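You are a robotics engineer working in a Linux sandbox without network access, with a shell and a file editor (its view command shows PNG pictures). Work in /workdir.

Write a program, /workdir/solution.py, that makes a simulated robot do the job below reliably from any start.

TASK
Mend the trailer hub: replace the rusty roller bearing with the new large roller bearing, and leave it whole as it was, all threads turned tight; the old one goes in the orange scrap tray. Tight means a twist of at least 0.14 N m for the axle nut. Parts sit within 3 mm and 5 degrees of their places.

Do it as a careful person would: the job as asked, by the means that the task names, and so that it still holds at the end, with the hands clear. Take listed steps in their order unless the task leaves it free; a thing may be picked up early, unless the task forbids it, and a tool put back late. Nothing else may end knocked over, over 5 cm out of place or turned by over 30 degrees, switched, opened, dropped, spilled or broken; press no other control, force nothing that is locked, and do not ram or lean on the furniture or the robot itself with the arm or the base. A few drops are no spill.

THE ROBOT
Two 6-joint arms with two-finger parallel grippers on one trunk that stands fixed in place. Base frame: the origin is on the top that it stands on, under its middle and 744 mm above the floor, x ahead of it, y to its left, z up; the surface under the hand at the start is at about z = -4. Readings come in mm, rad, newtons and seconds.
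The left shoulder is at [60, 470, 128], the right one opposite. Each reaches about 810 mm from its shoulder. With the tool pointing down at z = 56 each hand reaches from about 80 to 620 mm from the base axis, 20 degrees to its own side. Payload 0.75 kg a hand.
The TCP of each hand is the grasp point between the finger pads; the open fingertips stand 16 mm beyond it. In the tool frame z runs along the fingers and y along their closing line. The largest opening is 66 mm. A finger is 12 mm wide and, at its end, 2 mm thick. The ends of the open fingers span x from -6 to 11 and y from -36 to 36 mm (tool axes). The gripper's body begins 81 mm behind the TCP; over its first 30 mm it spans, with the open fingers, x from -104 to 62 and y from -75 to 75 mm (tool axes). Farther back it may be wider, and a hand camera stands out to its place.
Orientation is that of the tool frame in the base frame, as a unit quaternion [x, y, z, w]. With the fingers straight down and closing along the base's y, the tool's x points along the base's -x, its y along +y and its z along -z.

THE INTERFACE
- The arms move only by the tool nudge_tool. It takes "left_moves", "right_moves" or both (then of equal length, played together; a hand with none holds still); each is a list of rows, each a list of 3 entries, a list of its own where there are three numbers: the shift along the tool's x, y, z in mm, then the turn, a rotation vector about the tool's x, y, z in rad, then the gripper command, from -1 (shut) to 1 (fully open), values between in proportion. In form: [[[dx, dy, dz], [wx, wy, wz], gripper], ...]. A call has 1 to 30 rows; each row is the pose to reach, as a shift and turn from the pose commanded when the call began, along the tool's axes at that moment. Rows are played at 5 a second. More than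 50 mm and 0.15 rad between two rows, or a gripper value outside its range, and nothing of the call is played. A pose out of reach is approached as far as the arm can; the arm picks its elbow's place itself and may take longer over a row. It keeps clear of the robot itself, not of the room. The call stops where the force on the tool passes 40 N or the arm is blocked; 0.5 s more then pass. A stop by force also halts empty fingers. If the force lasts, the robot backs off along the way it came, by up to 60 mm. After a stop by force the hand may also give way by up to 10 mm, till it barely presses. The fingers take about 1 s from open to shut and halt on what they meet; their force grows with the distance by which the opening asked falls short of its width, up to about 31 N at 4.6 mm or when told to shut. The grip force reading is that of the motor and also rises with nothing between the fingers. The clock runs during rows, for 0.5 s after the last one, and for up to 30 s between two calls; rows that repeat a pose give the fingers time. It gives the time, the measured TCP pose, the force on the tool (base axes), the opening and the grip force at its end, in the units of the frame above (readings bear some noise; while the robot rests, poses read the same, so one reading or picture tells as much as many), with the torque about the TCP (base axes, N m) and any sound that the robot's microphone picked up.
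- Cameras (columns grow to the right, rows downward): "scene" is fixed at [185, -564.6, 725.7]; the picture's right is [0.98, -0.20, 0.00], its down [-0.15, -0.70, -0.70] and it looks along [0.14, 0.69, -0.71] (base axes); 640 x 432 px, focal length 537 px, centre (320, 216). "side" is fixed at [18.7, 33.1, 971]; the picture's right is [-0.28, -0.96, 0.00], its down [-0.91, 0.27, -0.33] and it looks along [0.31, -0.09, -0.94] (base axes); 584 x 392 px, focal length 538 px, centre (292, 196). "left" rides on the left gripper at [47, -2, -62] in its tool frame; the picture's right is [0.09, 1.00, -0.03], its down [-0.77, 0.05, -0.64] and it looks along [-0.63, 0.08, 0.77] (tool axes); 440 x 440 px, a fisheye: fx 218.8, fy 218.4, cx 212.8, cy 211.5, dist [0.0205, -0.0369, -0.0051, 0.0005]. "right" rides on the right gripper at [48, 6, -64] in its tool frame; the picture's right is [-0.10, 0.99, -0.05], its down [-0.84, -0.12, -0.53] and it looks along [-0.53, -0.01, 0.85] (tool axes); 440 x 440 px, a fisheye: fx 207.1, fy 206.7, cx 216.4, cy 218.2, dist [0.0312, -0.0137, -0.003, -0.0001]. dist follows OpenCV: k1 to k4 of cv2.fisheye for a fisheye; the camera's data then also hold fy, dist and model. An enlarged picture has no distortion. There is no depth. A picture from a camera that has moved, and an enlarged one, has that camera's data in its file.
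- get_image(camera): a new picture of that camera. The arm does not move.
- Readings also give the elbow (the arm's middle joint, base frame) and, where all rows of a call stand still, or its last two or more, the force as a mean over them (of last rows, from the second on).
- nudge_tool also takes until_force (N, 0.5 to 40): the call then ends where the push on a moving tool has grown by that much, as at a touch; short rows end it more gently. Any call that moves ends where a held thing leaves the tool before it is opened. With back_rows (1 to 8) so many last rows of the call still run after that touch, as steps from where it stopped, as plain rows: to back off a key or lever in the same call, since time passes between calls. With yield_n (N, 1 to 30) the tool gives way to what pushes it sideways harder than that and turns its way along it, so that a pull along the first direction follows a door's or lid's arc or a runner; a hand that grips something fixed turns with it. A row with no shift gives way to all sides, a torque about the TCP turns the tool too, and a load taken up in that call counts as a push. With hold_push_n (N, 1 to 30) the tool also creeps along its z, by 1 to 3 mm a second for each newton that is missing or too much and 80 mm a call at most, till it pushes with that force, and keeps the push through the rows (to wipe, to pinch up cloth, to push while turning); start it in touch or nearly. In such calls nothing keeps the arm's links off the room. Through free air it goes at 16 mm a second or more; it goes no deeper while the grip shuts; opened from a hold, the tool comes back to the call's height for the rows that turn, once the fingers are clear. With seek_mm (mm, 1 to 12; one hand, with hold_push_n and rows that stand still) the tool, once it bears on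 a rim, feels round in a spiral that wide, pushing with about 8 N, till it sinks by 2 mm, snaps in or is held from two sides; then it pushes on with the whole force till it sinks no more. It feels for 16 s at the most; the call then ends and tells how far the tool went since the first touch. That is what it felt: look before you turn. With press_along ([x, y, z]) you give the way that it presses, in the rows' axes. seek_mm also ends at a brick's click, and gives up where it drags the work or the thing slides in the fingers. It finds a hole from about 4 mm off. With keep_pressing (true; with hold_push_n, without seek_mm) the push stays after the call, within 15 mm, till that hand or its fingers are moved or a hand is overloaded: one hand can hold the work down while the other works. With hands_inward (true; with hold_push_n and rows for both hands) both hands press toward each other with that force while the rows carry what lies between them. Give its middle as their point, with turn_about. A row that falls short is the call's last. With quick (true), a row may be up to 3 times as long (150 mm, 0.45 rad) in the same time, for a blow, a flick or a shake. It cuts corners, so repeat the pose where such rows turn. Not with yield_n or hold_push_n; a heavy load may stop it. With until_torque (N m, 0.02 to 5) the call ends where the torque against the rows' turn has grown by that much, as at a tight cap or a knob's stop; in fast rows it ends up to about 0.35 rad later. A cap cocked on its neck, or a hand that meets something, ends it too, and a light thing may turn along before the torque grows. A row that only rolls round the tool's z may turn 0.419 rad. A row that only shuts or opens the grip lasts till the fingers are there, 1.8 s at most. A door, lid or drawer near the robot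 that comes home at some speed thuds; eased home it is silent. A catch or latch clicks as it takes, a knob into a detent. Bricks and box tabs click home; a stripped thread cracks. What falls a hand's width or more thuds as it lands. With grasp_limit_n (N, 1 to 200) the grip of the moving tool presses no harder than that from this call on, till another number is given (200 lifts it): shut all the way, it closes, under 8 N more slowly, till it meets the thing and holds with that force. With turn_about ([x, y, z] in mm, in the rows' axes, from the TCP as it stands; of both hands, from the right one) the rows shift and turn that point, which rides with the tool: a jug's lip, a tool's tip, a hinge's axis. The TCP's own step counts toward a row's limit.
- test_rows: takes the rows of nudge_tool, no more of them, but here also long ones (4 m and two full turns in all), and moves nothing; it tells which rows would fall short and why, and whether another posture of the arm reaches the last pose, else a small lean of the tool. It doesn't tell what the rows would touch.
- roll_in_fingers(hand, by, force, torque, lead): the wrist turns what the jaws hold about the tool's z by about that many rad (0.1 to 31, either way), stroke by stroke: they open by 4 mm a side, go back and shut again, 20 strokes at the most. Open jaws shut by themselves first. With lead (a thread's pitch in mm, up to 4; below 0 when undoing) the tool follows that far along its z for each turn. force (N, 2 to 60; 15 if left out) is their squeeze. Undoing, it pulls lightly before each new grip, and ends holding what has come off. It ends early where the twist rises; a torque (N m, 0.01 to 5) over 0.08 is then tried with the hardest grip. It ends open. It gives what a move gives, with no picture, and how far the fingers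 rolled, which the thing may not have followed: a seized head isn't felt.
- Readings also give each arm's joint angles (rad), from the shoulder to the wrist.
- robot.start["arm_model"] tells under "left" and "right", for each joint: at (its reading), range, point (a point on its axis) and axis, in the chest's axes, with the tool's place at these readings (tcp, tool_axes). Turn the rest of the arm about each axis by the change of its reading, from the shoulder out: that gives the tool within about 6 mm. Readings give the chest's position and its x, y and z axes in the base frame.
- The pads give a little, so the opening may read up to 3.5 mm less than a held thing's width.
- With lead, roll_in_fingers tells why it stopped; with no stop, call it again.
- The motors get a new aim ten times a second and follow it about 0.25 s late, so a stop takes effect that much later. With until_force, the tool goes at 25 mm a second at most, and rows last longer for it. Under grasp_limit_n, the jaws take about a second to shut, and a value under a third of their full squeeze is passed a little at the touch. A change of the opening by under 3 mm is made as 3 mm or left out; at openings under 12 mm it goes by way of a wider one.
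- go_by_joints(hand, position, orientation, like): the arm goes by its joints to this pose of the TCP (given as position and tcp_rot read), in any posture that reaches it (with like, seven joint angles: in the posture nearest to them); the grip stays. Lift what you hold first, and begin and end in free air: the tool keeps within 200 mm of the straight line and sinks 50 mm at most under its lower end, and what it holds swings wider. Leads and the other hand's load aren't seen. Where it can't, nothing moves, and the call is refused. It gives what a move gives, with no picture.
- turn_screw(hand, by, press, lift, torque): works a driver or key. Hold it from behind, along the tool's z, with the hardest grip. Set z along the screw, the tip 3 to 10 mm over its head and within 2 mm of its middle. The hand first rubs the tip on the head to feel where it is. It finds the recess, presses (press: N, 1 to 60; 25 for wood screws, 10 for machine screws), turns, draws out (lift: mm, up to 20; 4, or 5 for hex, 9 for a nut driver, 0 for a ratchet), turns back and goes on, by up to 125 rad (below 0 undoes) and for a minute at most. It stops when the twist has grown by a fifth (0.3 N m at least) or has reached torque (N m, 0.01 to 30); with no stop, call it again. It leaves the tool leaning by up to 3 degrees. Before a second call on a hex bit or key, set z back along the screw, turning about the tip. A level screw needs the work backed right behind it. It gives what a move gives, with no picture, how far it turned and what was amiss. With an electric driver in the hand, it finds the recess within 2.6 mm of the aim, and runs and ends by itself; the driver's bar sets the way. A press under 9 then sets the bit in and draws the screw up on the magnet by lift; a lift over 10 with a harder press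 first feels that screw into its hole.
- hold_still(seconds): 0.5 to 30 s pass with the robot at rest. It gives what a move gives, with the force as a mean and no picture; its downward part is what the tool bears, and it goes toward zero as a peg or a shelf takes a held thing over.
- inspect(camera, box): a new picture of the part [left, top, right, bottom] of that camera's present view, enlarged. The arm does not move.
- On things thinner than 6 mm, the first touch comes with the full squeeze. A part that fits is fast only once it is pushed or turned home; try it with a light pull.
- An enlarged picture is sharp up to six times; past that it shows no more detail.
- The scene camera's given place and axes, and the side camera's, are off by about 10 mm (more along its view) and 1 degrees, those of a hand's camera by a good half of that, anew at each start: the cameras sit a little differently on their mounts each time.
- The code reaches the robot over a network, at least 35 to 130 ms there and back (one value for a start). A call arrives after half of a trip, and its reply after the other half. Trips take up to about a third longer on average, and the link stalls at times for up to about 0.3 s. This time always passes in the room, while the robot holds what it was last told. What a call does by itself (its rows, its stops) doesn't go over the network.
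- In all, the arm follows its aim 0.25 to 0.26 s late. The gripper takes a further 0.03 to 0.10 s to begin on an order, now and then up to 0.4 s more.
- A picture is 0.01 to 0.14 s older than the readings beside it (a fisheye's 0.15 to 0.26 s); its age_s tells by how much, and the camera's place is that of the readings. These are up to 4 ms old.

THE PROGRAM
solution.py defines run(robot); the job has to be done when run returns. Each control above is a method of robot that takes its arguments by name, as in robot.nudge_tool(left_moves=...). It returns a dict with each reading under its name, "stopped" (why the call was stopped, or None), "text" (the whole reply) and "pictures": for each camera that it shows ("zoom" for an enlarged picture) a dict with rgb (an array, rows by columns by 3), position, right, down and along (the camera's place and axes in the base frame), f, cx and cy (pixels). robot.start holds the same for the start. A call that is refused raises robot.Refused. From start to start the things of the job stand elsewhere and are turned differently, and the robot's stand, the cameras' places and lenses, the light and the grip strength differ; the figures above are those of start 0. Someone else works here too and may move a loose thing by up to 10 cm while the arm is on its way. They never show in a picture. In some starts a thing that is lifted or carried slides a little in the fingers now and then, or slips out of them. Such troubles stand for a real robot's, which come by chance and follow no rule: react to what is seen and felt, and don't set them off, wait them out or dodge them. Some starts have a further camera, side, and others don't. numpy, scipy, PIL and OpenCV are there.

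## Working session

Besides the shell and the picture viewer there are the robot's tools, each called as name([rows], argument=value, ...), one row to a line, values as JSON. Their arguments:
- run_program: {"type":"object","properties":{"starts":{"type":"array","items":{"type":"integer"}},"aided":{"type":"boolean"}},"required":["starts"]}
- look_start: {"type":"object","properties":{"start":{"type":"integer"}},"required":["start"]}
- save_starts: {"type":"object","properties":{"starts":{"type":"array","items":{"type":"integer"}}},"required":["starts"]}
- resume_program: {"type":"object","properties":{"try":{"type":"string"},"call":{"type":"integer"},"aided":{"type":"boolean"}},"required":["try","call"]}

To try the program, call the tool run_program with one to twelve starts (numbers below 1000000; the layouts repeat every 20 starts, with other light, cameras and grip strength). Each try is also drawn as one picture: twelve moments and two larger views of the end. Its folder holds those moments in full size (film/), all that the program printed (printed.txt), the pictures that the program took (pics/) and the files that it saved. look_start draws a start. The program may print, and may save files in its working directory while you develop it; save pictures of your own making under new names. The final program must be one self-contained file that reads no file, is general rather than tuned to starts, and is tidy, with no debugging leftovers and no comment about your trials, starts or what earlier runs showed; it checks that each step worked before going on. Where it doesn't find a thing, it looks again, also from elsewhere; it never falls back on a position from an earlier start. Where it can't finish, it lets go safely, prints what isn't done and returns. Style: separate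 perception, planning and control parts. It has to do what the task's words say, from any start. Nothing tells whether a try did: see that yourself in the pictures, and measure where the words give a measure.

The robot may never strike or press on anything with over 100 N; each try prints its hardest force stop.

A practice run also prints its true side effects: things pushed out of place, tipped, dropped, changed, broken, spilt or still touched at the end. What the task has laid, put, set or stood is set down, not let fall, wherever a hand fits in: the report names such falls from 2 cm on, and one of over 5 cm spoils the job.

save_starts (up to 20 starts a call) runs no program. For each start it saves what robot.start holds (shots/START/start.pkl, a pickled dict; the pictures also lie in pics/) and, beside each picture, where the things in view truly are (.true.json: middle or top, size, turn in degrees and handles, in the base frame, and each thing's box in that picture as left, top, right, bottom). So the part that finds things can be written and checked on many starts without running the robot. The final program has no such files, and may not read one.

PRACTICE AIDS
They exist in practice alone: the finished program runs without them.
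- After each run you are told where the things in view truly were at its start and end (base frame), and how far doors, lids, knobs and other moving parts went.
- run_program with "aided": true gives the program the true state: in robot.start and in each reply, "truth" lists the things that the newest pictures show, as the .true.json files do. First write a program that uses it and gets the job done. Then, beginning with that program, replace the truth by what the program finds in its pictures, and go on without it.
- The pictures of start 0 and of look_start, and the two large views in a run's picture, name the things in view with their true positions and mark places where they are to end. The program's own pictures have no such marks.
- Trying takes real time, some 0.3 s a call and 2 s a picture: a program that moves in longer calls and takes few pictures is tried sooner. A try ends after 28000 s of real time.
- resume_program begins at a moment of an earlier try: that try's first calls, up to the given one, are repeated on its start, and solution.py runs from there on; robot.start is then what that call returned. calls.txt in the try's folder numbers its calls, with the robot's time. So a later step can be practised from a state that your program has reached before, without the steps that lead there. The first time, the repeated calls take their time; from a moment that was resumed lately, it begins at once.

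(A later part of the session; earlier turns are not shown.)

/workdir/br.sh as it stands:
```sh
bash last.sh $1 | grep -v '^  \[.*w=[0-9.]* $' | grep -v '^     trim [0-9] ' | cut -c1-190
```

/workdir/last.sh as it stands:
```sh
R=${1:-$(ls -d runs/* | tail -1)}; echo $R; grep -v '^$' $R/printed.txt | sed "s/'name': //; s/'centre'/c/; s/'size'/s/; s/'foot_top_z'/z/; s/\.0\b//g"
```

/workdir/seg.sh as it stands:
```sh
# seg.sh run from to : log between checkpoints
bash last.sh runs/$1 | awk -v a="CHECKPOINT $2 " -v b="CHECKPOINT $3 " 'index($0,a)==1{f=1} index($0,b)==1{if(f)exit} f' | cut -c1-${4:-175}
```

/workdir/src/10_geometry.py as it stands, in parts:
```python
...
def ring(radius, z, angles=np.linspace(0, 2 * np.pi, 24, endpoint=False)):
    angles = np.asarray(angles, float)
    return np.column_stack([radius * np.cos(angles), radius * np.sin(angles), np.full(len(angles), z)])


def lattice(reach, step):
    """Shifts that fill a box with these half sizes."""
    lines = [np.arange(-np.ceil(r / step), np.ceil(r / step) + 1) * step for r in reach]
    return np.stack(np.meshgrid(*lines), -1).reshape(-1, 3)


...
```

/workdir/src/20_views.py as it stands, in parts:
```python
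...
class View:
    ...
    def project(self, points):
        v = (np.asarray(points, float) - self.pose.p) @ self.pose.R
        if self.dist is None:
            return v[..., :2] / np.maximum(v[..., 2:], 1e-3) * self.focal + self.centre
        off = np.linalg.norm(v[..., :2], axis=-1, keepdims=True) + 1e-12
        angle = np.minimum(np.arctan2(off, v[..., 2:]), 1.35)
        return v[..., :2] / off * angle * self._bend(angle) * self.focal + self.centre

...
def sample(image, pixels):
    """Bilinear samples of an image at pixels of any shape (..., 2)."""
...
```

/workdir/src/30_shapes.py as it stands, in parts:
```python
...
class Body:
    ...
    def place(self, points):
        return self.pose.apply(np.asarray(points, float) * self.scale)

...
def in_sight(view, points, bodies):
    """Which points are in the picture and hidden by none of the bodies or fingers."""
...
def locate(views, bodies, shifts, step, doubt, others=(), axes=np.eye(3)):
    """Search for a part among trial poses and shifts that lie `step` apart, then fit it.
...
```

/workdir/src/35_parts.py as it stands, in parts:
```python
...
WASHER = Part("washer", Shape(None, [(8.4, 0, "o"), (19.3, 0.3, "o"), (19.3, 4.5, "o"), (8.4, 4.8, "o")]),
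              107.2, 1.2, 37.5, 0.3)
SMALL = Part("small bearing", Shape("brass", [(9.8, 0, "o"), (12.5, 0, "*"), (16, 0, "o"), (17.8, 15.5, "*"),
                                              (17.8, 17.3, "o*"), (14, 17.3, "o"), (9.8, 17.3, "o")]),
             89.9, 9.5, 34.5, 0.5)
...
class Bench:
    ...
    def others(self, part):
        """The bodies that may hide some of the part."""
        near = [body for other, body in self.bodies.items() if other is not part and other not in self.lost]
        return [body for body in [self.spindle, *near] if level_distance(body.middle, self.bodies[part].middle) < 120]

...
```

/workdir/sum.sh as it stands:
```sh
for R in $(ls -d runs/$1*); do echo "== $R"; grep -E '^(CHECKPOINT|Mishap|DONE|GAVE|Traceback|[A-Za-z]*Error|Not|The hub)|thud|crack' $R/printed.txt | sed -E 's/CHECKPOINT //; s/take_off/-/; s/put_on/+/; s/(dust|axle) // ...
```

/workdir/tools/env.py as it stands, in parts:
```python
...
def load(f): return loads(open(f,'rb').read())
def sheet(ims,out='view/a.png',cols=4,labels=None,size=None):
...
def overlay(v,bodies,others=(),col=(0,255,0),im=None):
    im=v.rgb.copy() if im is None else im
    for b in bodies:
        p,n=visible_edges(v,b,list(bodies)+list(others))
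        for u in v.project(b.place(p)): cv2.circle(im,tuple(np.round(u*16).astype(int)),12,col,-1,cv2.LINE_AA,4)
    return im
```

```bash
cd /workdir && sed -i 's|^for R in $(ls -d runs/$1\*)|P=${1:-$(ls runs \| tail -1 \| cut -c1-3)}; for R in $(ls -d runs/$P*)|' sum.sh && bash sum.sh; bash br.sh runs/054_start9 | grep -n 'tray' | cut -c1-200 | head
```

```text
== runs/054_start0
69 find new;Mishap: the new is not where it was;93 find new;105 - cap;151 - nut;260 - hub;282 - rusty;342 + new;385 + hub;446 + nut;600 + cap;DONE;640 end;
== runs/054_start2
69 find new;82 - cap;125 - nut;224 - hub;248 - rusty;321 + new;358 + hub;412 + nut;576 + cap;DONE;618 end;
== runs/054_start5
69 find new;82 - cap;116 - nut;233 - hub;260 - rusty;325 + new;364 + hub;431 + nut;549 + cap;Mishap: the cap is not on its seat;592 - cap;624 + cap;DONE;672 end;
== runs/054_start6
69 find new;83 - cap;117 - nut;221 - hub;244 - rusty;271 + new;Mishap: the new slipped out of the fingers;285 find new;301 + new;376 + hub;434 + nut;597 + cap;DONE;638 end;
== runs/054_start7
69 find new;81 - cap;120 - nut;216 - hub;241 - rusty;303 + new;343 + hub;388 + nut;528 + cap;DONE;572 end;
== runs/054_start9
69 find new;83 - cap;116 - nut;249 - hub;274 - rusty;Mishap: the left hand was stopped: the force on the tool passed its limit at 47 N (the rea;297 free_hand rusty;312 scrap rusty;Mishap: the left hand was stopped: the force on the tool passed its limit at 50 N (the rea;336 free_hand rusty;351 scrap rusty;Mishap: the left hand was stopped: the force on the tool passed its limit at 53 N (the rea;376 free_hand rusty;391 scrap rusty;Mishap: the left hand was stopped: the force on the tool passed its limit at 48 N (the rea;419 free_hand rusty;434 scrap rusty;Mishap: the left hand was stopped: the force on the tool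 passed its limit at 49 N (the rea;464 free_hand rusty;479 scrap rusty;Mishap: the left hand was stopped: the force on the tool passed its limit at 40 N (the rea;GAVE UP ['the new is not fitted', 'the hub is not fitted', 'the small bearing is not fitte;502 end;
3:   TRUTH large [278,-151] z[-3,13] y171 t0 | hub [333,20] z[40,93] y-90 t0 | cap [333,20] z[95,128] y-90 t0 | tray [297,215] z[-3,26] y-112 t0
23:   TRUTH cap [297,208] z[1,34] y-79 t0 | tray [298,215] z[-3,26] y-112 t0
60:   tray [298.8 216.2   0.7] [ 97.  113.7] 158.19859313964847
69:   TRUTH cap [299,208] z[1,34] y-79 t0 | rusty [157,158] z[12,35] y-106 t6 | tray [298,214] z[-3,26] y-112 t0
75:   tray [298.9 215.4   0.7] [ 97.  114.2] 158.19859313964847
84:   TRUTH cap [299,207] z[1,34] y-80 t0 | rusty [157,156] z[14,33] y-107 t3 | tray [299,214] z[-3,26] y-112 t0
90:   tray [299.4 215.3   0.7] [ 97.  114.2] 158.19859313964847
105:   tray [299.5 215.    0.7] [ 96.6 113.7] 158.19859313964847
120:   tray [299.8 215.1   0.7] [ 97.  114.2] 158.19859313964847
123:   TRUTH cap [300,206] z[0,34] y-80 t0 | rusty [301,214] z[34,50] y-143 t0 | tray [300,213] z[-3,26] y-112 t0
```

View /workdir/runs/054_start9/film.png

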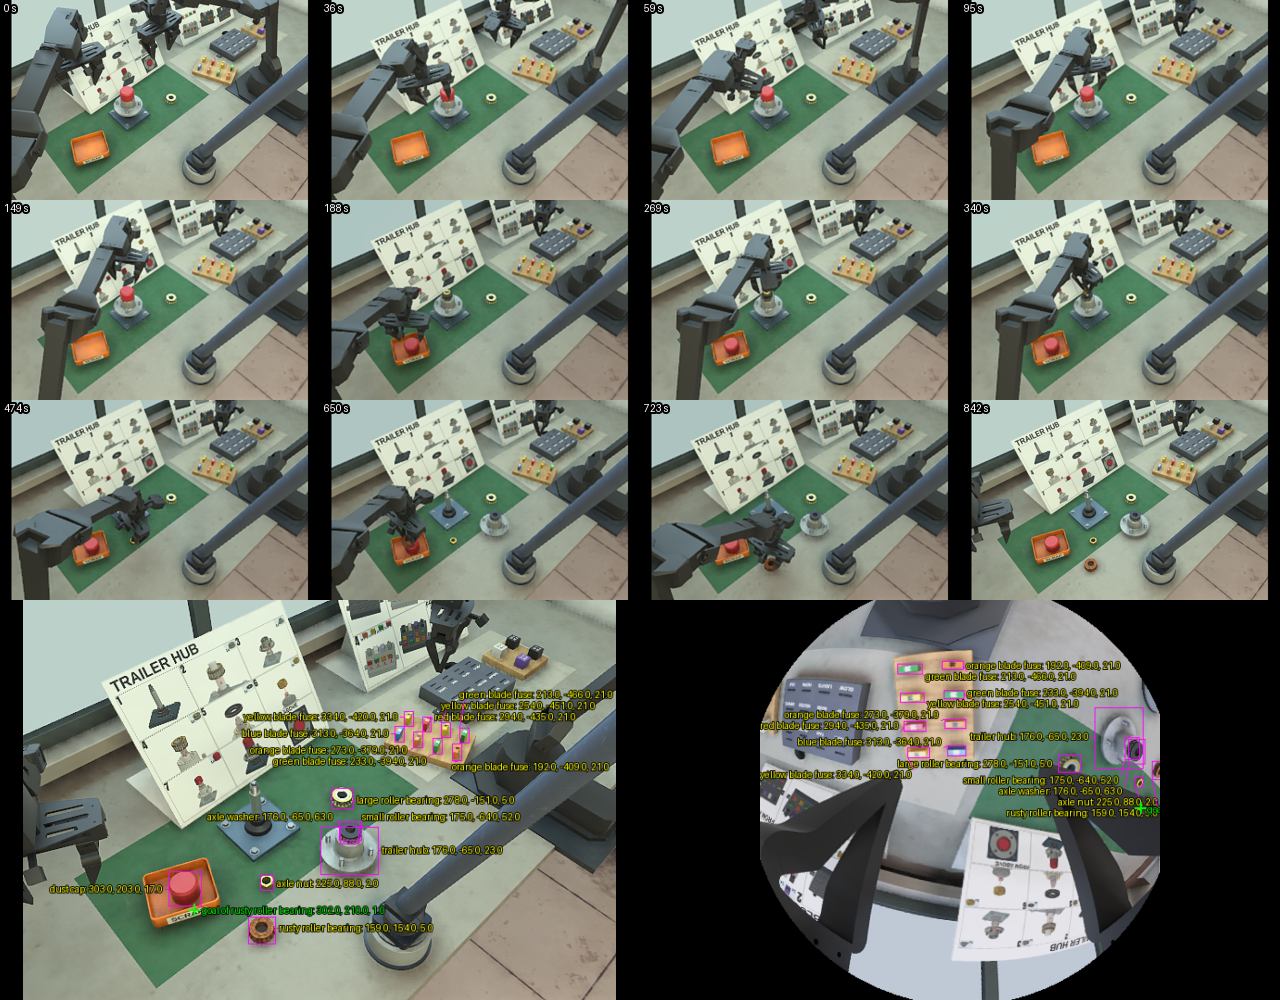

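```bash
cd /workdir && bash seg.sh 054_start0 69 105 | grep -v '^  \['; bash seg.sh 054_start5 549 624 | sed -n '12,50p'; bash seg.sh 054_start6 271 301 | tail -n +5
```

```text
CHECKPOINT 69 find new bearing
   TRUTH large [330,-225] z[-4,12] y167 t0
   SEE#4 new bearing c=[ 290.1 -213.6] z=-0.5 h=-0 t=0.3 d=[ 10.1 -11.1   5. ] sup=0.04 paint=0.07 UNSURE 0.2s
   SEE#5 new bearing c=[ 279.  -203.6] z=-0.4 h=0 t=0.1 d=[11.   2.9  5. ] sup=0.02 paint=0.02 UNSURE 0.4s
   SEE#6 new bearing c=[ 300.3 -213.3] z=-4.8 h=-0 t=0.5 d=[  8.3 -10.8   0.8] sup=0.08 paint=0.08 UNSURE 0.2s
Mishap: the new bearing is not where it was
CHECKPOINT 93 find new bearing
   SEE#7 new bearing c=[ 329.4 -223.3] z=-5.5 h=1 t=1.3 d=[ 1.4 -0.8  0.3] sup=0.90 paint=0.65  0.2s
  [565] 950 r nu12 tip=[343.6  -7.2 150.9] ax=[0.5 0.6] y=-0.00 F=[-5 -6 -1] Tz=-0.05 w=49 
   TRUTH cap [339,-9] z[142,177] y-99 t1
   SEE#54 dust cap c=[342.3  -7.3] z=139.6 h=-18 t=0.4 d=[-0.7  0.9  0. ] sup=0.73 paint=0.95  0.1s
     grasp change [-0.1  0.8 -0. ] [-0.2 -0.3  0. ]
  [568] 952 r nu3 tip=[344.4  -8.  143.2] ax=[0.4 0.1] y=-0.00 F=[ 8 11  3] Tz=0.01 w=49 
     trim 2 miss [ 0.1 -0.2 -2.1]
  [571] 955 r nu5 tip=[345.1  -8.9 125.5] ax=[0.4 0.1] y=-0.00 F=[ 7 12  2] Tz=0.04 w=49 
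  [572] 957 r nu4 tip=[344.8  -9.5 112.5] ax=[0.4 0.1] y=-0.00 F=[ 6 11  3] Tz=0.01 w=49 
  [573] 958 r nu4 tip=[344.7  -9.5 109. ] ax=[0.6 0.2] y=0.00 F=[4 8 2] Tz=0 w=49 
  [574] 959 r nu2 tip=[344.7  -9.4 108.6] ax=[0.7 0.4] y=0.00 F=[4 6 9] Tz=-0.01 w=49 
  [575] 960 r nu2 tip=[344.5  -9.5 108.5] ax=[0.7 0.4] y=0.00 F=[ 5  8 13] Tz=-0.01 w=49 
  [576] 961 r nu2 tip=[344.4  -9.5 108.5] ax=[0.8 0.7] y=0.00 F=[ 7 11 18] Tz=0.02 w=49 
  [577] 962 r nu2 tip=[344.5  -9.5 108.3] ax=[1. 1.] y=0.00 F=[ 6  9 19] Tz=0.01 w=49 
  [578] 963 r nu2 tip=[343.1  -8.6 111.2] ax=[1.1 1. ] y=-0.00 F=[-1 -4 -1] Tz=0.04 w=49 
  [579] 964 r nu2 tip=[342.5  -7.7 111.4] ax=[1.1 1.1] y=-0.00 F=[1 1 0] Tz=0 w=49 
  [580] 965 r nu2 tip=[342.3  -7.3 111.5] ax=[1.2 1.1] y=-0.00 F=[-1 -4 -2] Tz=0.05 w=49 
  [581] 966 r nu2 tip=[342.   -7.  111.4] ax=[1.1 1.2] y=-0.00 F=[0 0 0] Tz=0.01 w=66.1 
  [582] 968 r nu6 tip=[341.6  -7.9 149.1] ax=[1.2 1.3] y=-0.01 F=[ -6 -10  -3] Tz=0.02 w=66.1 
  [583] 969 r nu1 tip=[341.4  -7.9 150.7] ax=[1.2 1.3] y=-0.01 F=[-5 -9 -4] Tz=0.02 w=66.1 
  [584] 972 r nu10 tip=[306.2  -7.9 160.6] ax=[-0.1 -0.2] y=-1.05 F=[ 6 11  3] Tz=0.02 w=66.1 
   TRUTH cap [339,-10] z[98,140] y-99 t6
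  [587] 975 r nu10 tip=[323.  -37.7 161.6] ax=[-0.1 -0.2] y=-0.00 F=[ 6 10  3] Tz=-0.02 w=66.1 
  [590] 979 r nu10 tip=[356.1 -39.5 163.8] ax=[ 0.  -0.1] y=1.05 F=[-4 -7 -2] Tz=-0.02 w=66.1 
   SEE#55 dust cap c=[341.7  -8.6] z=98.5 h=-20 t=4 d=[-2.   1.1 -0.3] sup=0.76 paint=0.88  0.6s
Mishap: the dust cap is not on its seat
CHECKPOINT 592 take_off dust cap
  [593] 984 r nu10 tip=[341.5  -8.6 175.4] ax=[0.  0.2] y=-0.00 F=[ -5 -10  -5] Tz=0 w=66.1 
   SEE#56 dust cap c=[341.3  -7.3] z=98.2 h=-26 t=0.9 d=[-2.5  2.5 -1.6] sup=0.59 paint=0.93  0.2s
  [596] 987 r nu3 tip=[340.9  -7.2 148.2] ax=[-0.2 -0.2] y=-0.01 F=[ 8 12  3] Tz=-0.02 w=66.1 
  [597] 988 r nu1 tip=[341.3  -6.7 141.3] ax=[ 0. -0.] y=-0.00 F=[ 7 12  4] Tz=-0.01 w=66.1 
   SEE#57 dust cap c=[341.3  -8. ] z=98.6 h=-26 t=1.2 d=[-2.4  1.7  0.5] sup=0.60 paint=0.93  0.4s
  [600] 991 r nu8 tip=[340.8  -8.  112.2] ax=[ 0. -0.] y=-0.00 F=[3 4 0] Tz=0.01 w=66.1 
     trim 6 miss [-0.1  0.2  0.1]
  [607] 998 r nu2 tip=[342.9  -5.5 112. ] ax=[0.6 0.8] y=-0.00 F=[6 9 0] Tz=0.03 w=49.3 
  [608] 999 r nu2 tip=[343.4  -4.9 113.7] ax=[0.6 1.1] y=-0.00 F=[ 0  0 -2] Tz=0.01 w=49.3 
  [609] 1000 r nu2 tip=[344.1  -4.9 115.3] ax=[0.8 1.1] y=-0.00 F=[-3 -7 -4] Tz=0.05 w=49.3 
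  [610] 1001 r nu2 tip=[345.   -3.5 122. ] ax=[1.  1.6] y=-0.00 F=[-2 -4 -3] Tz=0.02 w=49.3 
   TRUTH washer [342,-10] z[108,113] y-97 t0 | cap [341,-5] z[111,150] y-101 t5
   SEE#58 dust cap c=[343.6  -3.5] z=110.1 h=-26 t=2.4 d=[0.2 2.5 2.1] sup=0.68 paint=0.97  0.1s
  [276] 529 r nu3 tip=[ 411.8 -126.5   32.8] ax=[-0.1  0.2] y=-0.00 F=[1 2 3] Tz=0.03 w=66 
  [277] 529 r nu1 tip=[ 412.9 -126.7   23. ] ax=[-0.1  0.2] y=-0.00 F=[0 2 3] Tz=-0.03 w=66 
   SEE#31 new bearing c=[ 412.5 -126.8] z=-3 h=4 t=0.9 d=[-0.4  0.1 -0. ] sup=0.97 paint=0.96  0.1s
  [280] 532 r nu2 tip=[ 412.8 -127.1   22.2] ax=[-0.1  0.1] y=-0.00 F=[1 1 2] Tz=-0.01 w=58 
  [281] 534 r nu6 tip=[ 413.  -126.9    3.5] ax=[-0.   0.2] y=-0.00 F=[1 2 2] Tz=0.02 w=58 
  [282] 535 r nu2 tip=[ 412.5 -127.3    2.4] ax=[-0.1  0.1] y=-0.00 F=[1 1 2] Tz=0 w=40.2 
  [283] 538 r nu7 tip=[ 411.1 -125.2   27.3] ax=[-0.7 -0.3] y=-0.01 F=[3 3 1] Tz=0.02 w=0 {'stopped': 'the held thing left the tool'}
  [285] 542 r nu2 tip=[ 411.5 -124.9   27.2] ax=[-0.6 -0.2] y=-0.01 F=[3 3 2] Tz=0.01 w=58 
Mishap: the new bearing slipped out of the fingers
CHECKPOINT 285 find new bearing
  [286] 543 r nu2 tip=[ 410.8 -125.1   27.2] ax=[-0.8 -0.3] y=-0.01 F=[-2 -2 -1] Tz=-0.01 w=66 
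  [287] 544 r nu3 tip=[ 412.4 -124.    66. ] ax=[0.2 0.6] y=-0.01 F=[ 0 -1 -4] Tz=0.03 w=66 
  [288] 545 r go0 tip=[ 412.8 -123.3   66.2] ax=[0.3 0.7] y=-0.01 F=[4 4 1] Tz=0 w=66 
  [289] 546 r nu1 tip=[ 410.5 -125.1   55.3] ax=[-0.8 -0.2] y=-0.01 F=[0 1 2] Tz=0.01 w=66 
  [290] 548 r nu8 tip=[ 352.6 -135.2  148. ] ax=[-0.4 -0.5] y=-0.67 F=[5 5 0] Tz=-0.01 w=66 
   TRUTH large [416,-125] z[-2,13] y89 t0
  [293] 552 r nu11 tip=[ 399.4 -183.5  149.5] ax=[-0.2 -0. ] y=0.67 F=[ 0  0 -3] Tz=0 w=66 
  [296] 556 r nu6 tip=[ 404.8 -158.4   48.2] ax=[0. 0.] y=0.64 F=[1 0 2] Tz=0.01 w=66 
  [299] 560 r nu11 tip=[ 378.8 -130.7   48.1] ax=[ 0.  -0.2] y=-0.63 F=[ 1  2 -2] Tz=-0.05 w=66 
   SEE#32 new bearing c=[ 411.9 -124.7] z=-2.9 h=7 t=1.7 d=[0.5 0.2 1.1] sup=0.93 paint=0.81  0.2s
```

```bash
cd /workdir && for r in 054_start5 054_start0 054_start2 054_start6 054_start7 047_start1 047_start4; do echo $r; bash last.sh runs/$r | awk '/put_on dust cap/{b=""} {b=b"\n"$0} END{print b}' | grep -B2 -A2 snap | cut -c1-120; bash last.sh runs/$r | grep 'SEE.*dust cap' | tail -1;  bash last.sh runs/$r | grep -o 'cap \[[^|]*' | sed -n '1p;$p' | tr '\n' ' '; echo; done
```

```text
054_start5
  [655] 1056 r nu2 tip=[344.7  -9.4 107.9] ax=[0.9 0.8] y=-0.00 F=[0 0 9] Tz=0.02 w=48.7 
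  [656] 1057 r nu2 tip=[344.8  -9.3 107.8] ax=[1.1 1. ] y=-0.00 F=[ 5  6 16] Tz=0.02 w=48.7 
  [657] 1058 r nu2 tip=[344.6  -8.9 106.6] ax=[1.1 1.1] y=-0.00 F=[ 9 13 23] Tz=-0.05 w=48.7 {'heard': 'snap'}
  [658] 1059 r nu2 tip=[344.9  -9.  106.9] ax=[1.1 1.1] y=-0.00 F=[ -6  -8 -10] Tz=0 w=48.7 
  [659] 1060 r nu2 tip=[344.8  -9.1 106.9] ax=[1. 1.] y=-0.00 F=[ 1  0 -6] Tz=-0.02 w=48.7 
   SEE#64 dust cap c=[343.7  -9.8] z=96.8 h=-40 t=1.2 d=[-0.  -0.1  0.9] sup=0.82 paint=0.89  0.7s
cap [341,-11] z[99,133] y-87 t0  cap [341,-11] z[99,133] y-113 t0 
054_start0
  [624] 1105 r nu2 tip=[348.   -5.  107.6] ax=[0.3 0.7] y=-0.00 F=[ 0  0 11] Tz=-0.01 w=49.4 
  [625] 1106 r nu2 tip=[347.9  -5.3 107.3] ax=[0.4 0.7] y=0.00 F=[ 9 13 20] Tz=-0.01 w=49.4 
  [626] 1107 r nu2 tip=[348.1  -5.2 106.3] ax=[0.6 0.9] y=0.00 F=[ 9 15 19] Tz=0 w=49.4 {'heard': 'snap'}
  [627] 1108 r nu2 tip=[348.3  -4.7 106.6] ax=[0.5 1. ] y=0.00 F=[ -5  -8 -10] Tz=-0.04 w=49.4 
  [628] 1109 r nu2 tip=[348.2  -4.8 106.5] ax=[0.5 1. ] y=-0.00 F=[ 2  0 -2] Tz=-0.03 w=49.4 
   SEE#63 dust cap c=[347.8  -5.5] z=95.7 h=2 t=1 d=[-0. -0.  1.] sup=0.85 paint=0.96  0.7s
cap [348,-7] z[97,131] y-84 t0  cap [348,-7] z[97,131] y-87 t0 
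054_start2
  [599] 1055 r nu2 tip=[324.  -59.8 105.3] ax=[1.  0.5] y=0.00 F=[ 0  2 13] Tz=0.02 w=45.7 
  [600] 1056 r nu2 tip=[324.  -60.1 105. ] ax=[1.  0.5] y=0.00 F=[ 6 10 20] Tz=0.05 w=45.7 
  [601] 1056 r nu2 tip=[324.1 -60.1 103.9] ax=[1.1 0.7] y=0.00 F=[ 9 12 22] Tz=-0.01 w=45.7 {'heard': 'snap'}
  [602] 1058 r nu2 tip=[324.1 -60.  104. ] ax=[1.1 0.7] y=0.00 F=[2 3 6] Tz=0.02 w=45.7 
  [603] 1058 r nu2 tip=[324.  -60.1 104.1] ax=[1.1 0.7] y=0.00 F=[-2 -3 -8] Tz=0 w=45.7 
   SEE#58 dust cap c=[323.4 -59.9] z=94.3 h=5 t=0.9 d=[-0.2 -0.2  1.2] sup=0.83 paint=0.93  0.7s
cap [326,-60] z[95,128] y-85 t0  cap [326,-60] z[95,128] y-79 t0 
054_start6
  [619] 1082 l nu2 tip=[365.3 106.4 101.6] ax=[ 0.2 -0.2] y=-0.01 F=[ 4 -5 12] Tz=0.01 w=45.2 
  [620] 1083 l nu2 tip=[365.4 106.3 101.5] ax=[ 0.3 -0.3] y=-0.01 F=[ 6 -8 16] Tz=0.03 w=45.2 
  [621] 1084 l nu2 tip=[365.1 106.1 100.6] ax=[ 0.5 -0.5] y=-0.01 F=[  8 -11  16] Tz=0.05 w=45.2 {'heard': 'snap'}
  [622] 1085 l nu2 tip=[365.1 106.1 100.5] ax=[ 0.9 -0.9] y=-0.01 F=[ 10 -14  23] Tz=0 w=45.2 
  [623] 1086 l nu2 tip=[365.2 106.1 100.6] ax=[ 1.  -0.8] y=-0.01 F=[-1  0  4] Tz=-0.02 w=45.2 
   SEE#62 dust cap c=[365.5 105.9] z=92.5 h=-1 t=0.4 d=[0.  0.2 0.9] sup=0.91 paint=0.89  0.7s
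cap [369,106] z[93,126] y-97 t0  cap [369,106] z[93,126] y-96 t0 
054_start7
  [554] 1018 r nu2 tip=[325.7 -63.  103.7] ax=[2.2 4. ] y=-0.00 F=[ 4  4 14] Tz=0.01 w=46.8 
  [555] 1019 r nu2 tip=[325.4 -63.5 103.8] ax=[2.2 4. ] y=0.00 F=[ 8 13 19] Tz=0 w=46.8 
  [556] 1020 r nu2 tip=[325.4 -63.8 102.5] ax=[2.3 4.2] y=0.01 F=[ 8 10 16] Tz=0.11 w=46.4 {'heard': 'snap'}
  [557] 1021 r nu2 tip=[325.4 -63.9 102.4] ax=[2.3 4.1] y=0.01 F=[-2 -3 -1] Tz=-0.04 w=46 
  [558] 1022 r nu2 tip=[325.4 -64.  102.4] ax=[2.3 4.1] y=0.01 F=[-3 -3 -8] Tz=-0.03 w=46 
   SEE#57 dust cap c=[325.2 -62.9] z=93.3 h=-44 t=0.8 d=[-0.   0.1  0.9] sup=0.80 paint=0.91  0.7s
cap [329,-68] z[94,127] y-88 t0  cap [329,-68] z[94,127] y-105 t0 
047_start1
  [542] 896 l nu2 tip=[373.9 107.4 106.8] ax=[ 3.9 -4.4] y=0.00 F=[ 10 -13  20] Tz=-0.02 w=47.6 
  [543] 897 l nu2 tip=[373.8 107.7 106.4] ax=[ 4.  -4.5] y=0.00 F=[ 12 -13  22] Tz=-0.02 w=47.6 
  [544] 898 l nu2 tip=[373.9 107.1 105.4] ax=[ 4.  -4.6] y=0.00 F=[ 2 -3 -5] Tz=0.03 w=47.6 {'heard': 'snap'}
  [545] 899 l nu2 tip=[373.9 107.  105.3] ax=[ 4.  -4.6] y=0.00 F=[ 0  0 -9] Tz=0 w=47.6 
  [546] 900 l nu2 tip=[373.9 107.1 105.3] ax=[ 4.  -4.6] y=0.00 F=[ 1 -2 -6] Tz=-0.03 w=47.6 
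   SEE#53 dust cap c=[374.  106.6] z=94.8 h=67 t=0.5 d=[ 0.  -0.2  0.6] sup=0.90 paint=0.89  0.8s
cap [372,106] z[94,128] y-97 t0  cap [372,106] z[94,128] y-27 t0 
047_start4
  [629] 1007 l nu5 tip=[337.3  26.4 108.5] ax=[0.  0.1] y=0.00 F=[ 4 -7  1] Tz=-0.03 w=47.3 
  [630] 1008 l nu2 tip=[337.2  26.4 108.1] ax=[ 0.1 -0. ] y=0.00 F=[0 1 3] Tz=-0.01 w=47.3 
  [631] 1009 l nu2 tip=[336.7  26.1 106.9] ax=[ 0.  -0.1] y=0.01 F=[  6 -10  14] Tz=0.02 w=47.3 {'heard': 'snap'}
  [632] 1010 l nu2 tip=[336.5  26.2 106.9] ax=[ 0.2 -0.3] y=0.01 F=[  6 -10  18] Tz=0.03 w=47.3 
  [633] 1011 l nu2 tip=[336.5  26.1 107.1] ax=[ 0.4 -0.7] y=0.01 F=[  7 -11  21] Tz=0.05 w=47.3 
   SEE#58 dust cap c=[337.2  26.5] z=97.3 h=-0 t=0.5 d=[ 0.1 -0.   0.2] sup=0.89 paint=0.90  0.8s
cap [332,28] z[97,130] y-91 t0  cap [332,28] z[97,130] y-91 t0 
```

```bash
cd /workdir && cat > /tmp/w.py <<'EOF'
import sys;sys.path.insert(0,'tools')
from env import *
ims=[]
for R,n in [('047_start0',423),('047_start1',383),('047_start3',396),('047_start4',400),('054_start0',446),('054_start2',412),('054_start5',431),('054_start6',434),('054_start7',388)]:
    V=[v for v in load(f'runs/{R}/views.pkl') if v.n<=n][-3:];job=load(f'runs/{R}/state_{n}.pkl');b=job.bench
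    print(R,end='')
    s=locate(V,[b.bodies[WASHER]],lattice([4,4,8],2.),2.,[2,2,2,2,2,15],b.others(WASHER))
    v=V[1];w=b.bodies[WASHER];pts=w.place(np.vstack([ring(r,4.7) for r in (11,14,17)]));pts=pts[in_sight(v,pts,[b.spindle])]
    val=sample(v.rgb.astype(np.float32),v.project(pts)).max(1)
    print('      value',np.percentile(val,[10,50,90]),'picture',np.percentile(v.rgb.max(2),[50,90]),end='')
    s2=locate(V,[b.bodies[SMALL]],lattice([2,2,4],2.),2.,[2,2,2,2,2,15],b.others(SMALL))
    ims.append(overlay(v,[s.body],b.others(WASHER)))
sheet(ims,cols=5,size=260)
EOF
python3 /tmp/w.py
```

```text
047_start0   SEE#0 washer c=[348.1  -5.9] z=93.0 h=50 t=0.9 d=[-0.2 -0.2 -9.9] sup=0.57 paint=1.00  0.3s
      value [ 89.9 152.1 218.8] picture [114. 187.]   SEE#1 small bearing c=[348.1  -5.3] z=86.0 h=51 t=0.7 d=[-0.2  0.3  0.9] sup=0.73 paint=0.00 UNSURE 0.2s
047_start1   SEE#2 washer c=[374.3 106.5] z=103.3 h=34 t=0.9 d=[ 0.  -0.2  0.6] sup=0.76 paint=1.00  0.3s
      value [ 92.2 122.1 133.2] picture [122. 188.]   SEE#3 small bearing c=[374.6 106.6] z=86.4 h=39 t=0.5 d=[ 0.2 -0.   0.9] sup=0.82 paint=0.00 UNSURE 0.2s
047_start3   SEE#4 washer c=[337.8 -76.4] z=108.8 h=42 t=0.9 d=[0.3 0.8 0.5] sup=0.74 paint=1.00  0.3s
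      value [43.5 53.7 68.2] picture [ 96. 183.]   SEE#5 small bearing c=[338. -77.] z=91.3 h=41 t=0.3 d=[0.5 0.3 0.8] sup=0.79 paint=0.00 UNSURE 0.2s
047_start4   SEE#6 washer c=[336.6  26.1] z=105.7 h=43 t=0.6 d=[-0.6 -0.1  0.4] sup=0.76 paint=1.00  0.3s
      value [ 85.4 130.6 139.4] picture [133. 197.]   SEE#7 small bearing c=[337.1  26.3] z=89.5 h=43 t=0.3 d=[-0.1  0.2  1.4] sup=0.74 paint=0.00 UNSURE 0.4s
054_start0   SEE#8 washer c=[347.2  -5.8] z=103.8 h=52 t=1.0 d=[-0.6  0.6  0.5] sup=0.74 paint=1.00  0.3s
      value [52.2 70.5 86. ] picture [117. 189.]   SEE#9 small bearing c=[347.9  -6.3] z=86.8 h=52 t=0.7 d=[0.2 0.1 1.2] sup=0.80 paint=0.00 UNSURE 0.2s
054_start2   SEE#10 washer c=[324. -60.] z=102.3 h=49 t=0.6 d=[0.3 0.  0.5] sup=0.79 paint=1.00  0.3s
      value [53.7 69.6 86.7] picture [122. 182.]   SEE#11 small bearing c=[323.8 -60. ] z=86.0 h=50 t=0.5 d=[ 0.1 -0.1  1.1] sup=0.80 paint=0.00 UNSURE 0.2s
054_start5   SEE#12 washer c=[343.2 -10. ] z=105.4 h=45 t=1.1 d=[-0.4 -0.6  0.5] sup=0.77 paint=1.00  0.3s
      value [ 80.5  97.6 121.8] picture [176. 254.]   SEE#13 small bearing c=[343.7  -9.4] z=88.5 h=45 t=0.8 d=[ 0.1 -0.1  1.4] sup=0.80 paint=0.00 UNSURE 0.3s
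054_start6   SEE#14 washer c=[364.8 105.9] z=100.2 h=39 t=0.9 d=[-0.6 -0.5  0.5] sup=0.73 paint=1.00  0.3s
      value [103.3 131.4 143.2] picture [122. 196.]   SEE#15 small bearing c=[365.5 106.2] z=83.7 h=39 t=0.3 d=[ 0.1 -0.3  0.6] sup=0.79 paint=0.00 UNSURE 0.2s
054_start7   SEE#16 washer c=[325.2 -63. ] z=101.7 h=48 t=0.7 d=[ 0.  -0.3  0.4] sup=0.78 paint=1.00  0.3s
      value [47.2 60.  72.8] picture [132. 187.]   SEE#17 small bearing c=[325.3 -62.9] z=86.0 h=47 t=0.4 d=[ 0.1 -0.2  1.8] sup=0.83 paint=0.00 UNSURE 0.2s
```

View /workdir/view/a.png

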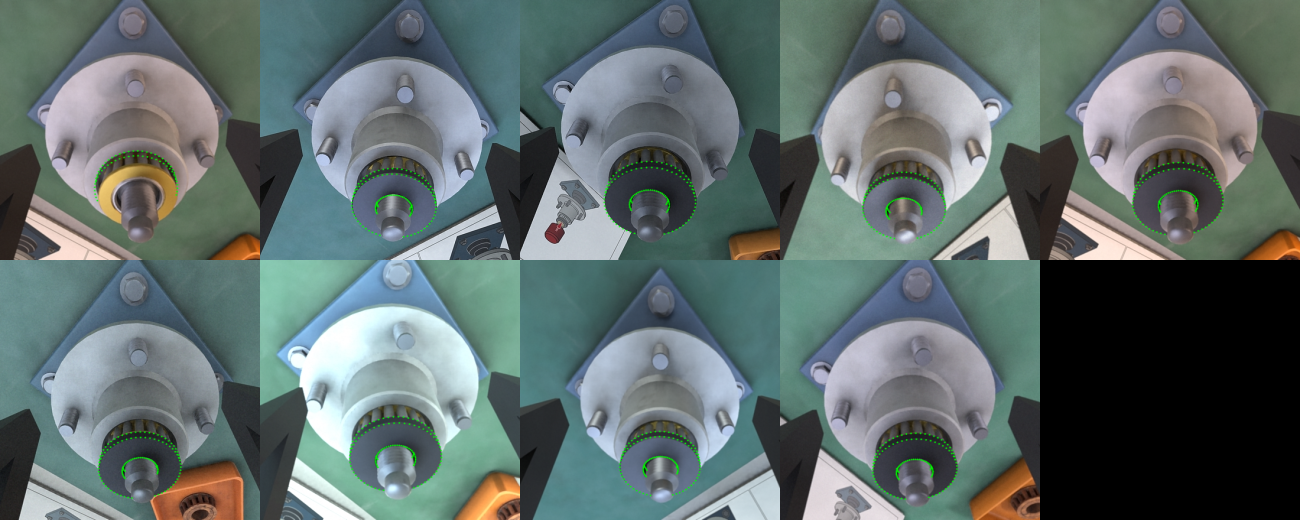

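```bash
cd /workdir && wc -l src/* && cat src/35_parts.py
```

```text
  190 src/10_geometry.py
  231 src/20_views.py
  298 src/30_shapes.py
  209 src/35_parts.py
  160 src/45_planning.py
  290 src/50_control.py
  350 src/60_skills.py
  191 src/70_job.py
 1919 total
# =============================================================================
# Perception: the parts of the hub, and what lies where on the bench
# =============================================================================


@dataclass(eq=False)
class Part:
    """A part at its usual size; the size of this start is measured."""
    name: str
    shape: Shape
    seat: float    # the height of its foot over the table when it is in its place
    grip: float    # the height over its foot to which the fingertips go down
    width: float   # what the fingers read when they hold it
    weight: float


def large_bearing_shape(paint):
    return Shape(paint, [(9.8, 0, "o"), (16.5, 0, "*"), (21.7, 0, "o*"), (21.7, 1.7, "o"), (19.8, 14.3, "*"),
                         (19.8, 16, "o*"), (15.4, 16, "o"), (9.8, 16, "o")])


CAP = Part("dust cap", Shape("red", [(0, 0, ""), (22.5, 0, "o*"), (24.6, 0, "o|*"), (24.6, 28.5, "o*"),
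                                     (21.3, 33, "o*"), (0, 33, "")]), 98.5, 11.0, 47.3, 0.3)
NUT = Part("axle nut", NutShape("brass", [(8, 0, "o*"), (12.95, 0, "*"), (12.95, 11.4, "*"), (8, 11.4, "o")]),
           112.0, 2.5, 22.0, 0.2)
WASHER = Part("washer", Shape(None, [(8.4, 0, "o"), (19.3, 0.3, "o"), (19.3, 4.5, "o"), (8.4, 4.8, "o")]),
              107.2, 1.2, 37.5, 0.3)
SMALL = Part("small bearing", Shape("brass", [(9.8, 0, "o"), (12.5, 0, "*"), (16, 0, "o"), (17.8, 15.5, "*"),
                                              (17.8, 17.3, "o*"), (14, 17.3, "o"), (9.8, 17.3, "o")]),
             89.9, 9.5, 34.5, 0.5)
HUB = Part("hub", HubShape(None, [(21, 0, "o"), (25.5, 0, "o"), (25.5, 7.5, ""), (52.4, 7.5, "o"),
                                  (52.4, 15.5, "o"), (25.5, 15.5, ""), (25.5, 53.8, "o"), (19.5, 53.8, "")]),
           42.5, 28.0, 50.5, 5.0)
RUSTY = Part("rusty bearing", large_bearing_shape("rust"), 38.6, 7.0, 41.7, 0.8)
NEW = Part("new bearing", large_bearing_shape("brass"), 38.6, 7.0, 41.7, 0.8)

SPINDLE = Shape(None, [(0, 0, ""), (75, 0, ""), (75, 10, ""), (26, 12, ""), (26, 20, ""), (15, 25, ""),
                       (15, 38.6, ""), (9.3, 38.6, ""), (9.3, 102.7, ""), (7.4, 106, ""), (7.4, 120.8, ""),
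                       (4.8, 122.7, ""), (4.8, 128.3, ""), (0, 128.3, "")])
PITCH = 1.93         # of the axle's thread
THREAD_LENGTH = 11.0  # how far the nut runs on it
TRAY_FLOOR, TRAY_RIM = 4.0, 28.0
TRUNK = np.vstack([ring(60 if z < 60 else 35, z) for z in range(0, 300, 15)])  # the robot's own post

CELL = 2.5
CELLS = np.stack(np.meshgrid(np.arange(60, 560, CELL), np.arange(-480, 480, CELL), [0.0], indexing="ij"), -1)[:, :, 0]


def seen_cells(view, z):
    """Which cells of the level at height z the view shows well, and their pixels."""
    points = CELLS + z * UP
    steep = unit(points - view.pose.p)[..., 2] < -0.35
    return view.shows(points, 6) & steep & ~behind_fingers(view, points, 6.0), view.project(points)


def paint_on_level(views, paint, z, size):
    """For each cell of a level: the share of the views that show the paint around it."""
    votes, count = np.zeros((2,) + CELLS.shape[:2])
    for view in views:
        seen, pixels = seen_cells(view, z)
        votes += seen * sample(paint_map(view, paint), pixels)
        count += seen
    return cv2.blur(votes / (count + 2), (int(size / CELL) | 1,) * 2)


def peaks(values, z, count):
    """The places of the highest values that lie apart."""
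    values = values.copy()
    for _ in range(count):
        place = CELLS.reshape(-1, 3)[values.argmax()] + z * UP
        values[level_distance(CELLS, place) < 60] = -np.inf
        yield place


def busy_cells(view, table):
    """Which cells of the table the view shows, and which of them have edges in them."""
    seen, pixels = seen_cells(view, table)
    contrast = np.linalg.norm(np.dstack(slopes(view, 1.2)), axis=-1)
    return seen, seen & (sample(contrast, pixels) > 22)


def assembled_hub(foot, scale, heading, cap_rise=0.0, hub_shift=(0.0, 0.0)):
    return [Body(SPINDLE, Pose(foot), scale),
            Body(CAP.shape, Pose(foot + UP * (CAP.seat * scale + cap_rise)), scale),
            Body(HUB.shape, Pose(foot + np.r_[hub_shift, HUB.seat * scale], turn(heading * UP)), scale)]


def measure_hub(views, spindle, reach):
    """Fit the assembled hub near an estimate. Gives the spindle, the cap and the hub, or None."""
    _, cap, _ = assembled_hub(spindle.pose.p, spindle.scale, 0.0)
    found = locate(views, [cap], lattice([reach] * 3, 2.5), 2.5, [3, 3, 3, 0.01, 0.01, 0.01])
    if found.paint < 0.5:
        return None
    top = found.body.place(UP * CAP.shape.height)
    trials = [assembled_hub(top - UP * (CAP.seat + CAP.shape.height) * scale, scale, heading)[2]
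              for scale in np.arange(0.92, 1.09, 0.02) for heading in np.arange(0, HUB.shape.PERIOD, 0.1)]
    hub = best_trials(views, trials, np.zeros((1, 3)), 1.2, [found.body])[0]
    foot, heading = hub.pose.p - UP * HUB.seat * hub.scale, hub.pose.heading
    bodies, support = fit_bodies(
        views, lambda x: assembled_hub(foot + x[:3], hub.scale + x[3] / 100, heading + x[4] / 50, x[5], x[6:]),
        [3, 3, 5, 3, 5, 0.4, 0.7, 0.7])
    DEV['fits'].append(([getattr(v,'k',0) for v in views], bodies, support)); print('hub', bodies[0].pose.p, round(bodies[0].scale, 3), round(support, 2))  #DBG
    return bodies if support > 0.35 else None


@dataclass
class Tray:
    pose: Pose  # the middle of its floor; y runs along its longer side
    size: np.ndarray

    @property
    def skin(self):
        round_about = ring(1, 0, np.linspace(0, 2 * np.pi, 96))
        wall = round_about / np.abs(round_about).max(1, keepdims=True) * np.r_[self.size / 2 - 1.5, 0]
        return self.pose.apply(np.vstack([wall + UP * z for z in (5, 15, TRAY_RIM - TRAY_FLOOR)]))


def find_tray(view, table):
    """The orange tray, if the view shows the whole of it."""
    seen, pixels = seen_cells(view, table + TRAY_RIM)
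    orange = (seen & (sample(paint_map(view, "orange"), pixels) > 0.4)).astype(np.uint8)
    orange = cv2.morphologyEx(orange, cv2.MORPH_CLOSE, np.ones((5, 5), np.uint8))
    for outline in cv2.findContours(orange, cv2.RETR_EXTERNAL, cv2.CHAIN_APPROX_NONE)[0]:
        points = CELLS[outline[:, 0, 1], outline[:, 0, 0], :2].astype(np.float32)
        middle, size, degrees = cv2.minAreaRect(points)
        heading = np.radians(degrees + 90 * (size[0] > size[1]))
        size = np.sort(size)
        if 80 < size[0] < 120 and 100 < size[1] < 145 and cv2.contourArea(points) > 0.7 * size.prod():
            return Tray(Pose([*middle, table + TRAY_FLOOR], turn(heading * UP)), size)
    return None


class Bench:
    """What is known of the things on the bench."""

    def __init__(self, worker, spindle, cap, hub, survey, room_points):
        self.worker = worker  # the arm that works at the spindle
        self.spindle, self.scale, self.table = spindle, spindle.scale, spindle.pose.p[2]
        self.hub_heading = hub.pose.heading
        self.bodies = {part: self.seated(part) for part in (RUSTY, NUT)}
        self.riders = [SMALL, WASHER]  # what lies in and on the hub
        self.lost = set()              # parts that are not known to be where they were last seen
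        self.put(CAP, cap)
        self.put(HUB, hub)
        self.busy = self._busy_in_most(survey)
        self.clutter = self._other_things(room_points)
        place = next(peaks(paint_on_level(survey, "orange", self.table + 15, 80), self.table + TRAY_FLOOR, 1))
        self.tray = Tray(Pose(place), np.array([140.0, 140.0]))
        brass = paint_on_level(survey, "brass", self.table + 14, 40) * paint_on_level(survey, "mat", self.table, 90)
        self.put(NEW, self.seated(NEW).at(Pose(next(peaks(brass, self.table, 1)))))
        self.lost.add(NEW)
        for place, radius in ((spindle.pose.p, 85), (self.tray.pose.p, 85), (self.bodies[NEW].pose.p, 35)):
            self.clutter = self.clutter[level_distance(self.clutter, place) > radius]

    def _busy_in_most(self, views):
        seen, busy = np.sum([busy_cells(view, self.table) for view in views], axis=0)
        return (busy > 0.4 * seen) | (seen < 2)

    def _other_things(self, points):
        points = points[(points[:, 2] > self.table + 10) & (points[:, 2] < 280)
                        & (level_distance(points, self.spindle.pose.p) < 550)]
        points = np.unique(np.round(points / 4), axis=0) * 4
        return points[KDTree(points).query_ball_point(points, 25, return_length=True) > 4]

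    @property
    def spindle_top(self):
        return self.spindle.heights()[1]

    def seated(self, part, rise=0.0):
        """The part in its place on the spindle, or so far above it."""
        foot = self.spindle.place(UP * part.seat) + rise * UP
        return Body(part.shape, Pose(foot, turn(self.hub_heading * UP)), self.scale)

    def rise(self, part):
        return self.bodies[part].middle[2] - self.seated(part).middle[2]

    def on_spindle(self, part):
        return level_distance(self.bodies[part].middle, self.spindle.pose.p) < 15

    def in_tray(self, part):
        place = self.tray.pose.inverse().apply(self.bodies[part].middle)
        return bool(np.all(np.abs(place) < np.r_[self.tray.size / 2 - 10, TRAY_RIM]))

    def put(self, part, body):
        self.bodies[part] = body
        self.lost.discard(part)
        for rider in self.load(part)[1:]:
            self.bodies[rider] = Body(rider.shape, Pose(body.place(UP * (rider.seat - HUB.seat)), body.pose.R), self.scale)

    def load(self, part):
        """The part and what rides on it."""
        return [part, *self.riders] if part is HUB else [part]

    def others(self, part):
        """The bodies that may hide some of the part."""
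        near = [body for other, body in self.bodies.items() if other is not part and other not in self.lost]
        return [body for body in [self.spindle, *near] if level_distance(body.middle, self.bodies[part].middle) < 120]

    def obstacles(self, part):
        """Points on everything but the part and what rides on it."""
        skins = [body.skin for other, body in self.bodies.items() if other not in self.load(part)]
        return np.vstack([TRUNK, self.spindle.skin, self.tray.skin, self.clutter, *skins])

    def note_free_room(self, view, place, radius):
        seen, busy = busy_cells(view, self.table)
        seen &= level_distance(CELLS, place) < radius
        self.busy[seen] = busy[seen]
```

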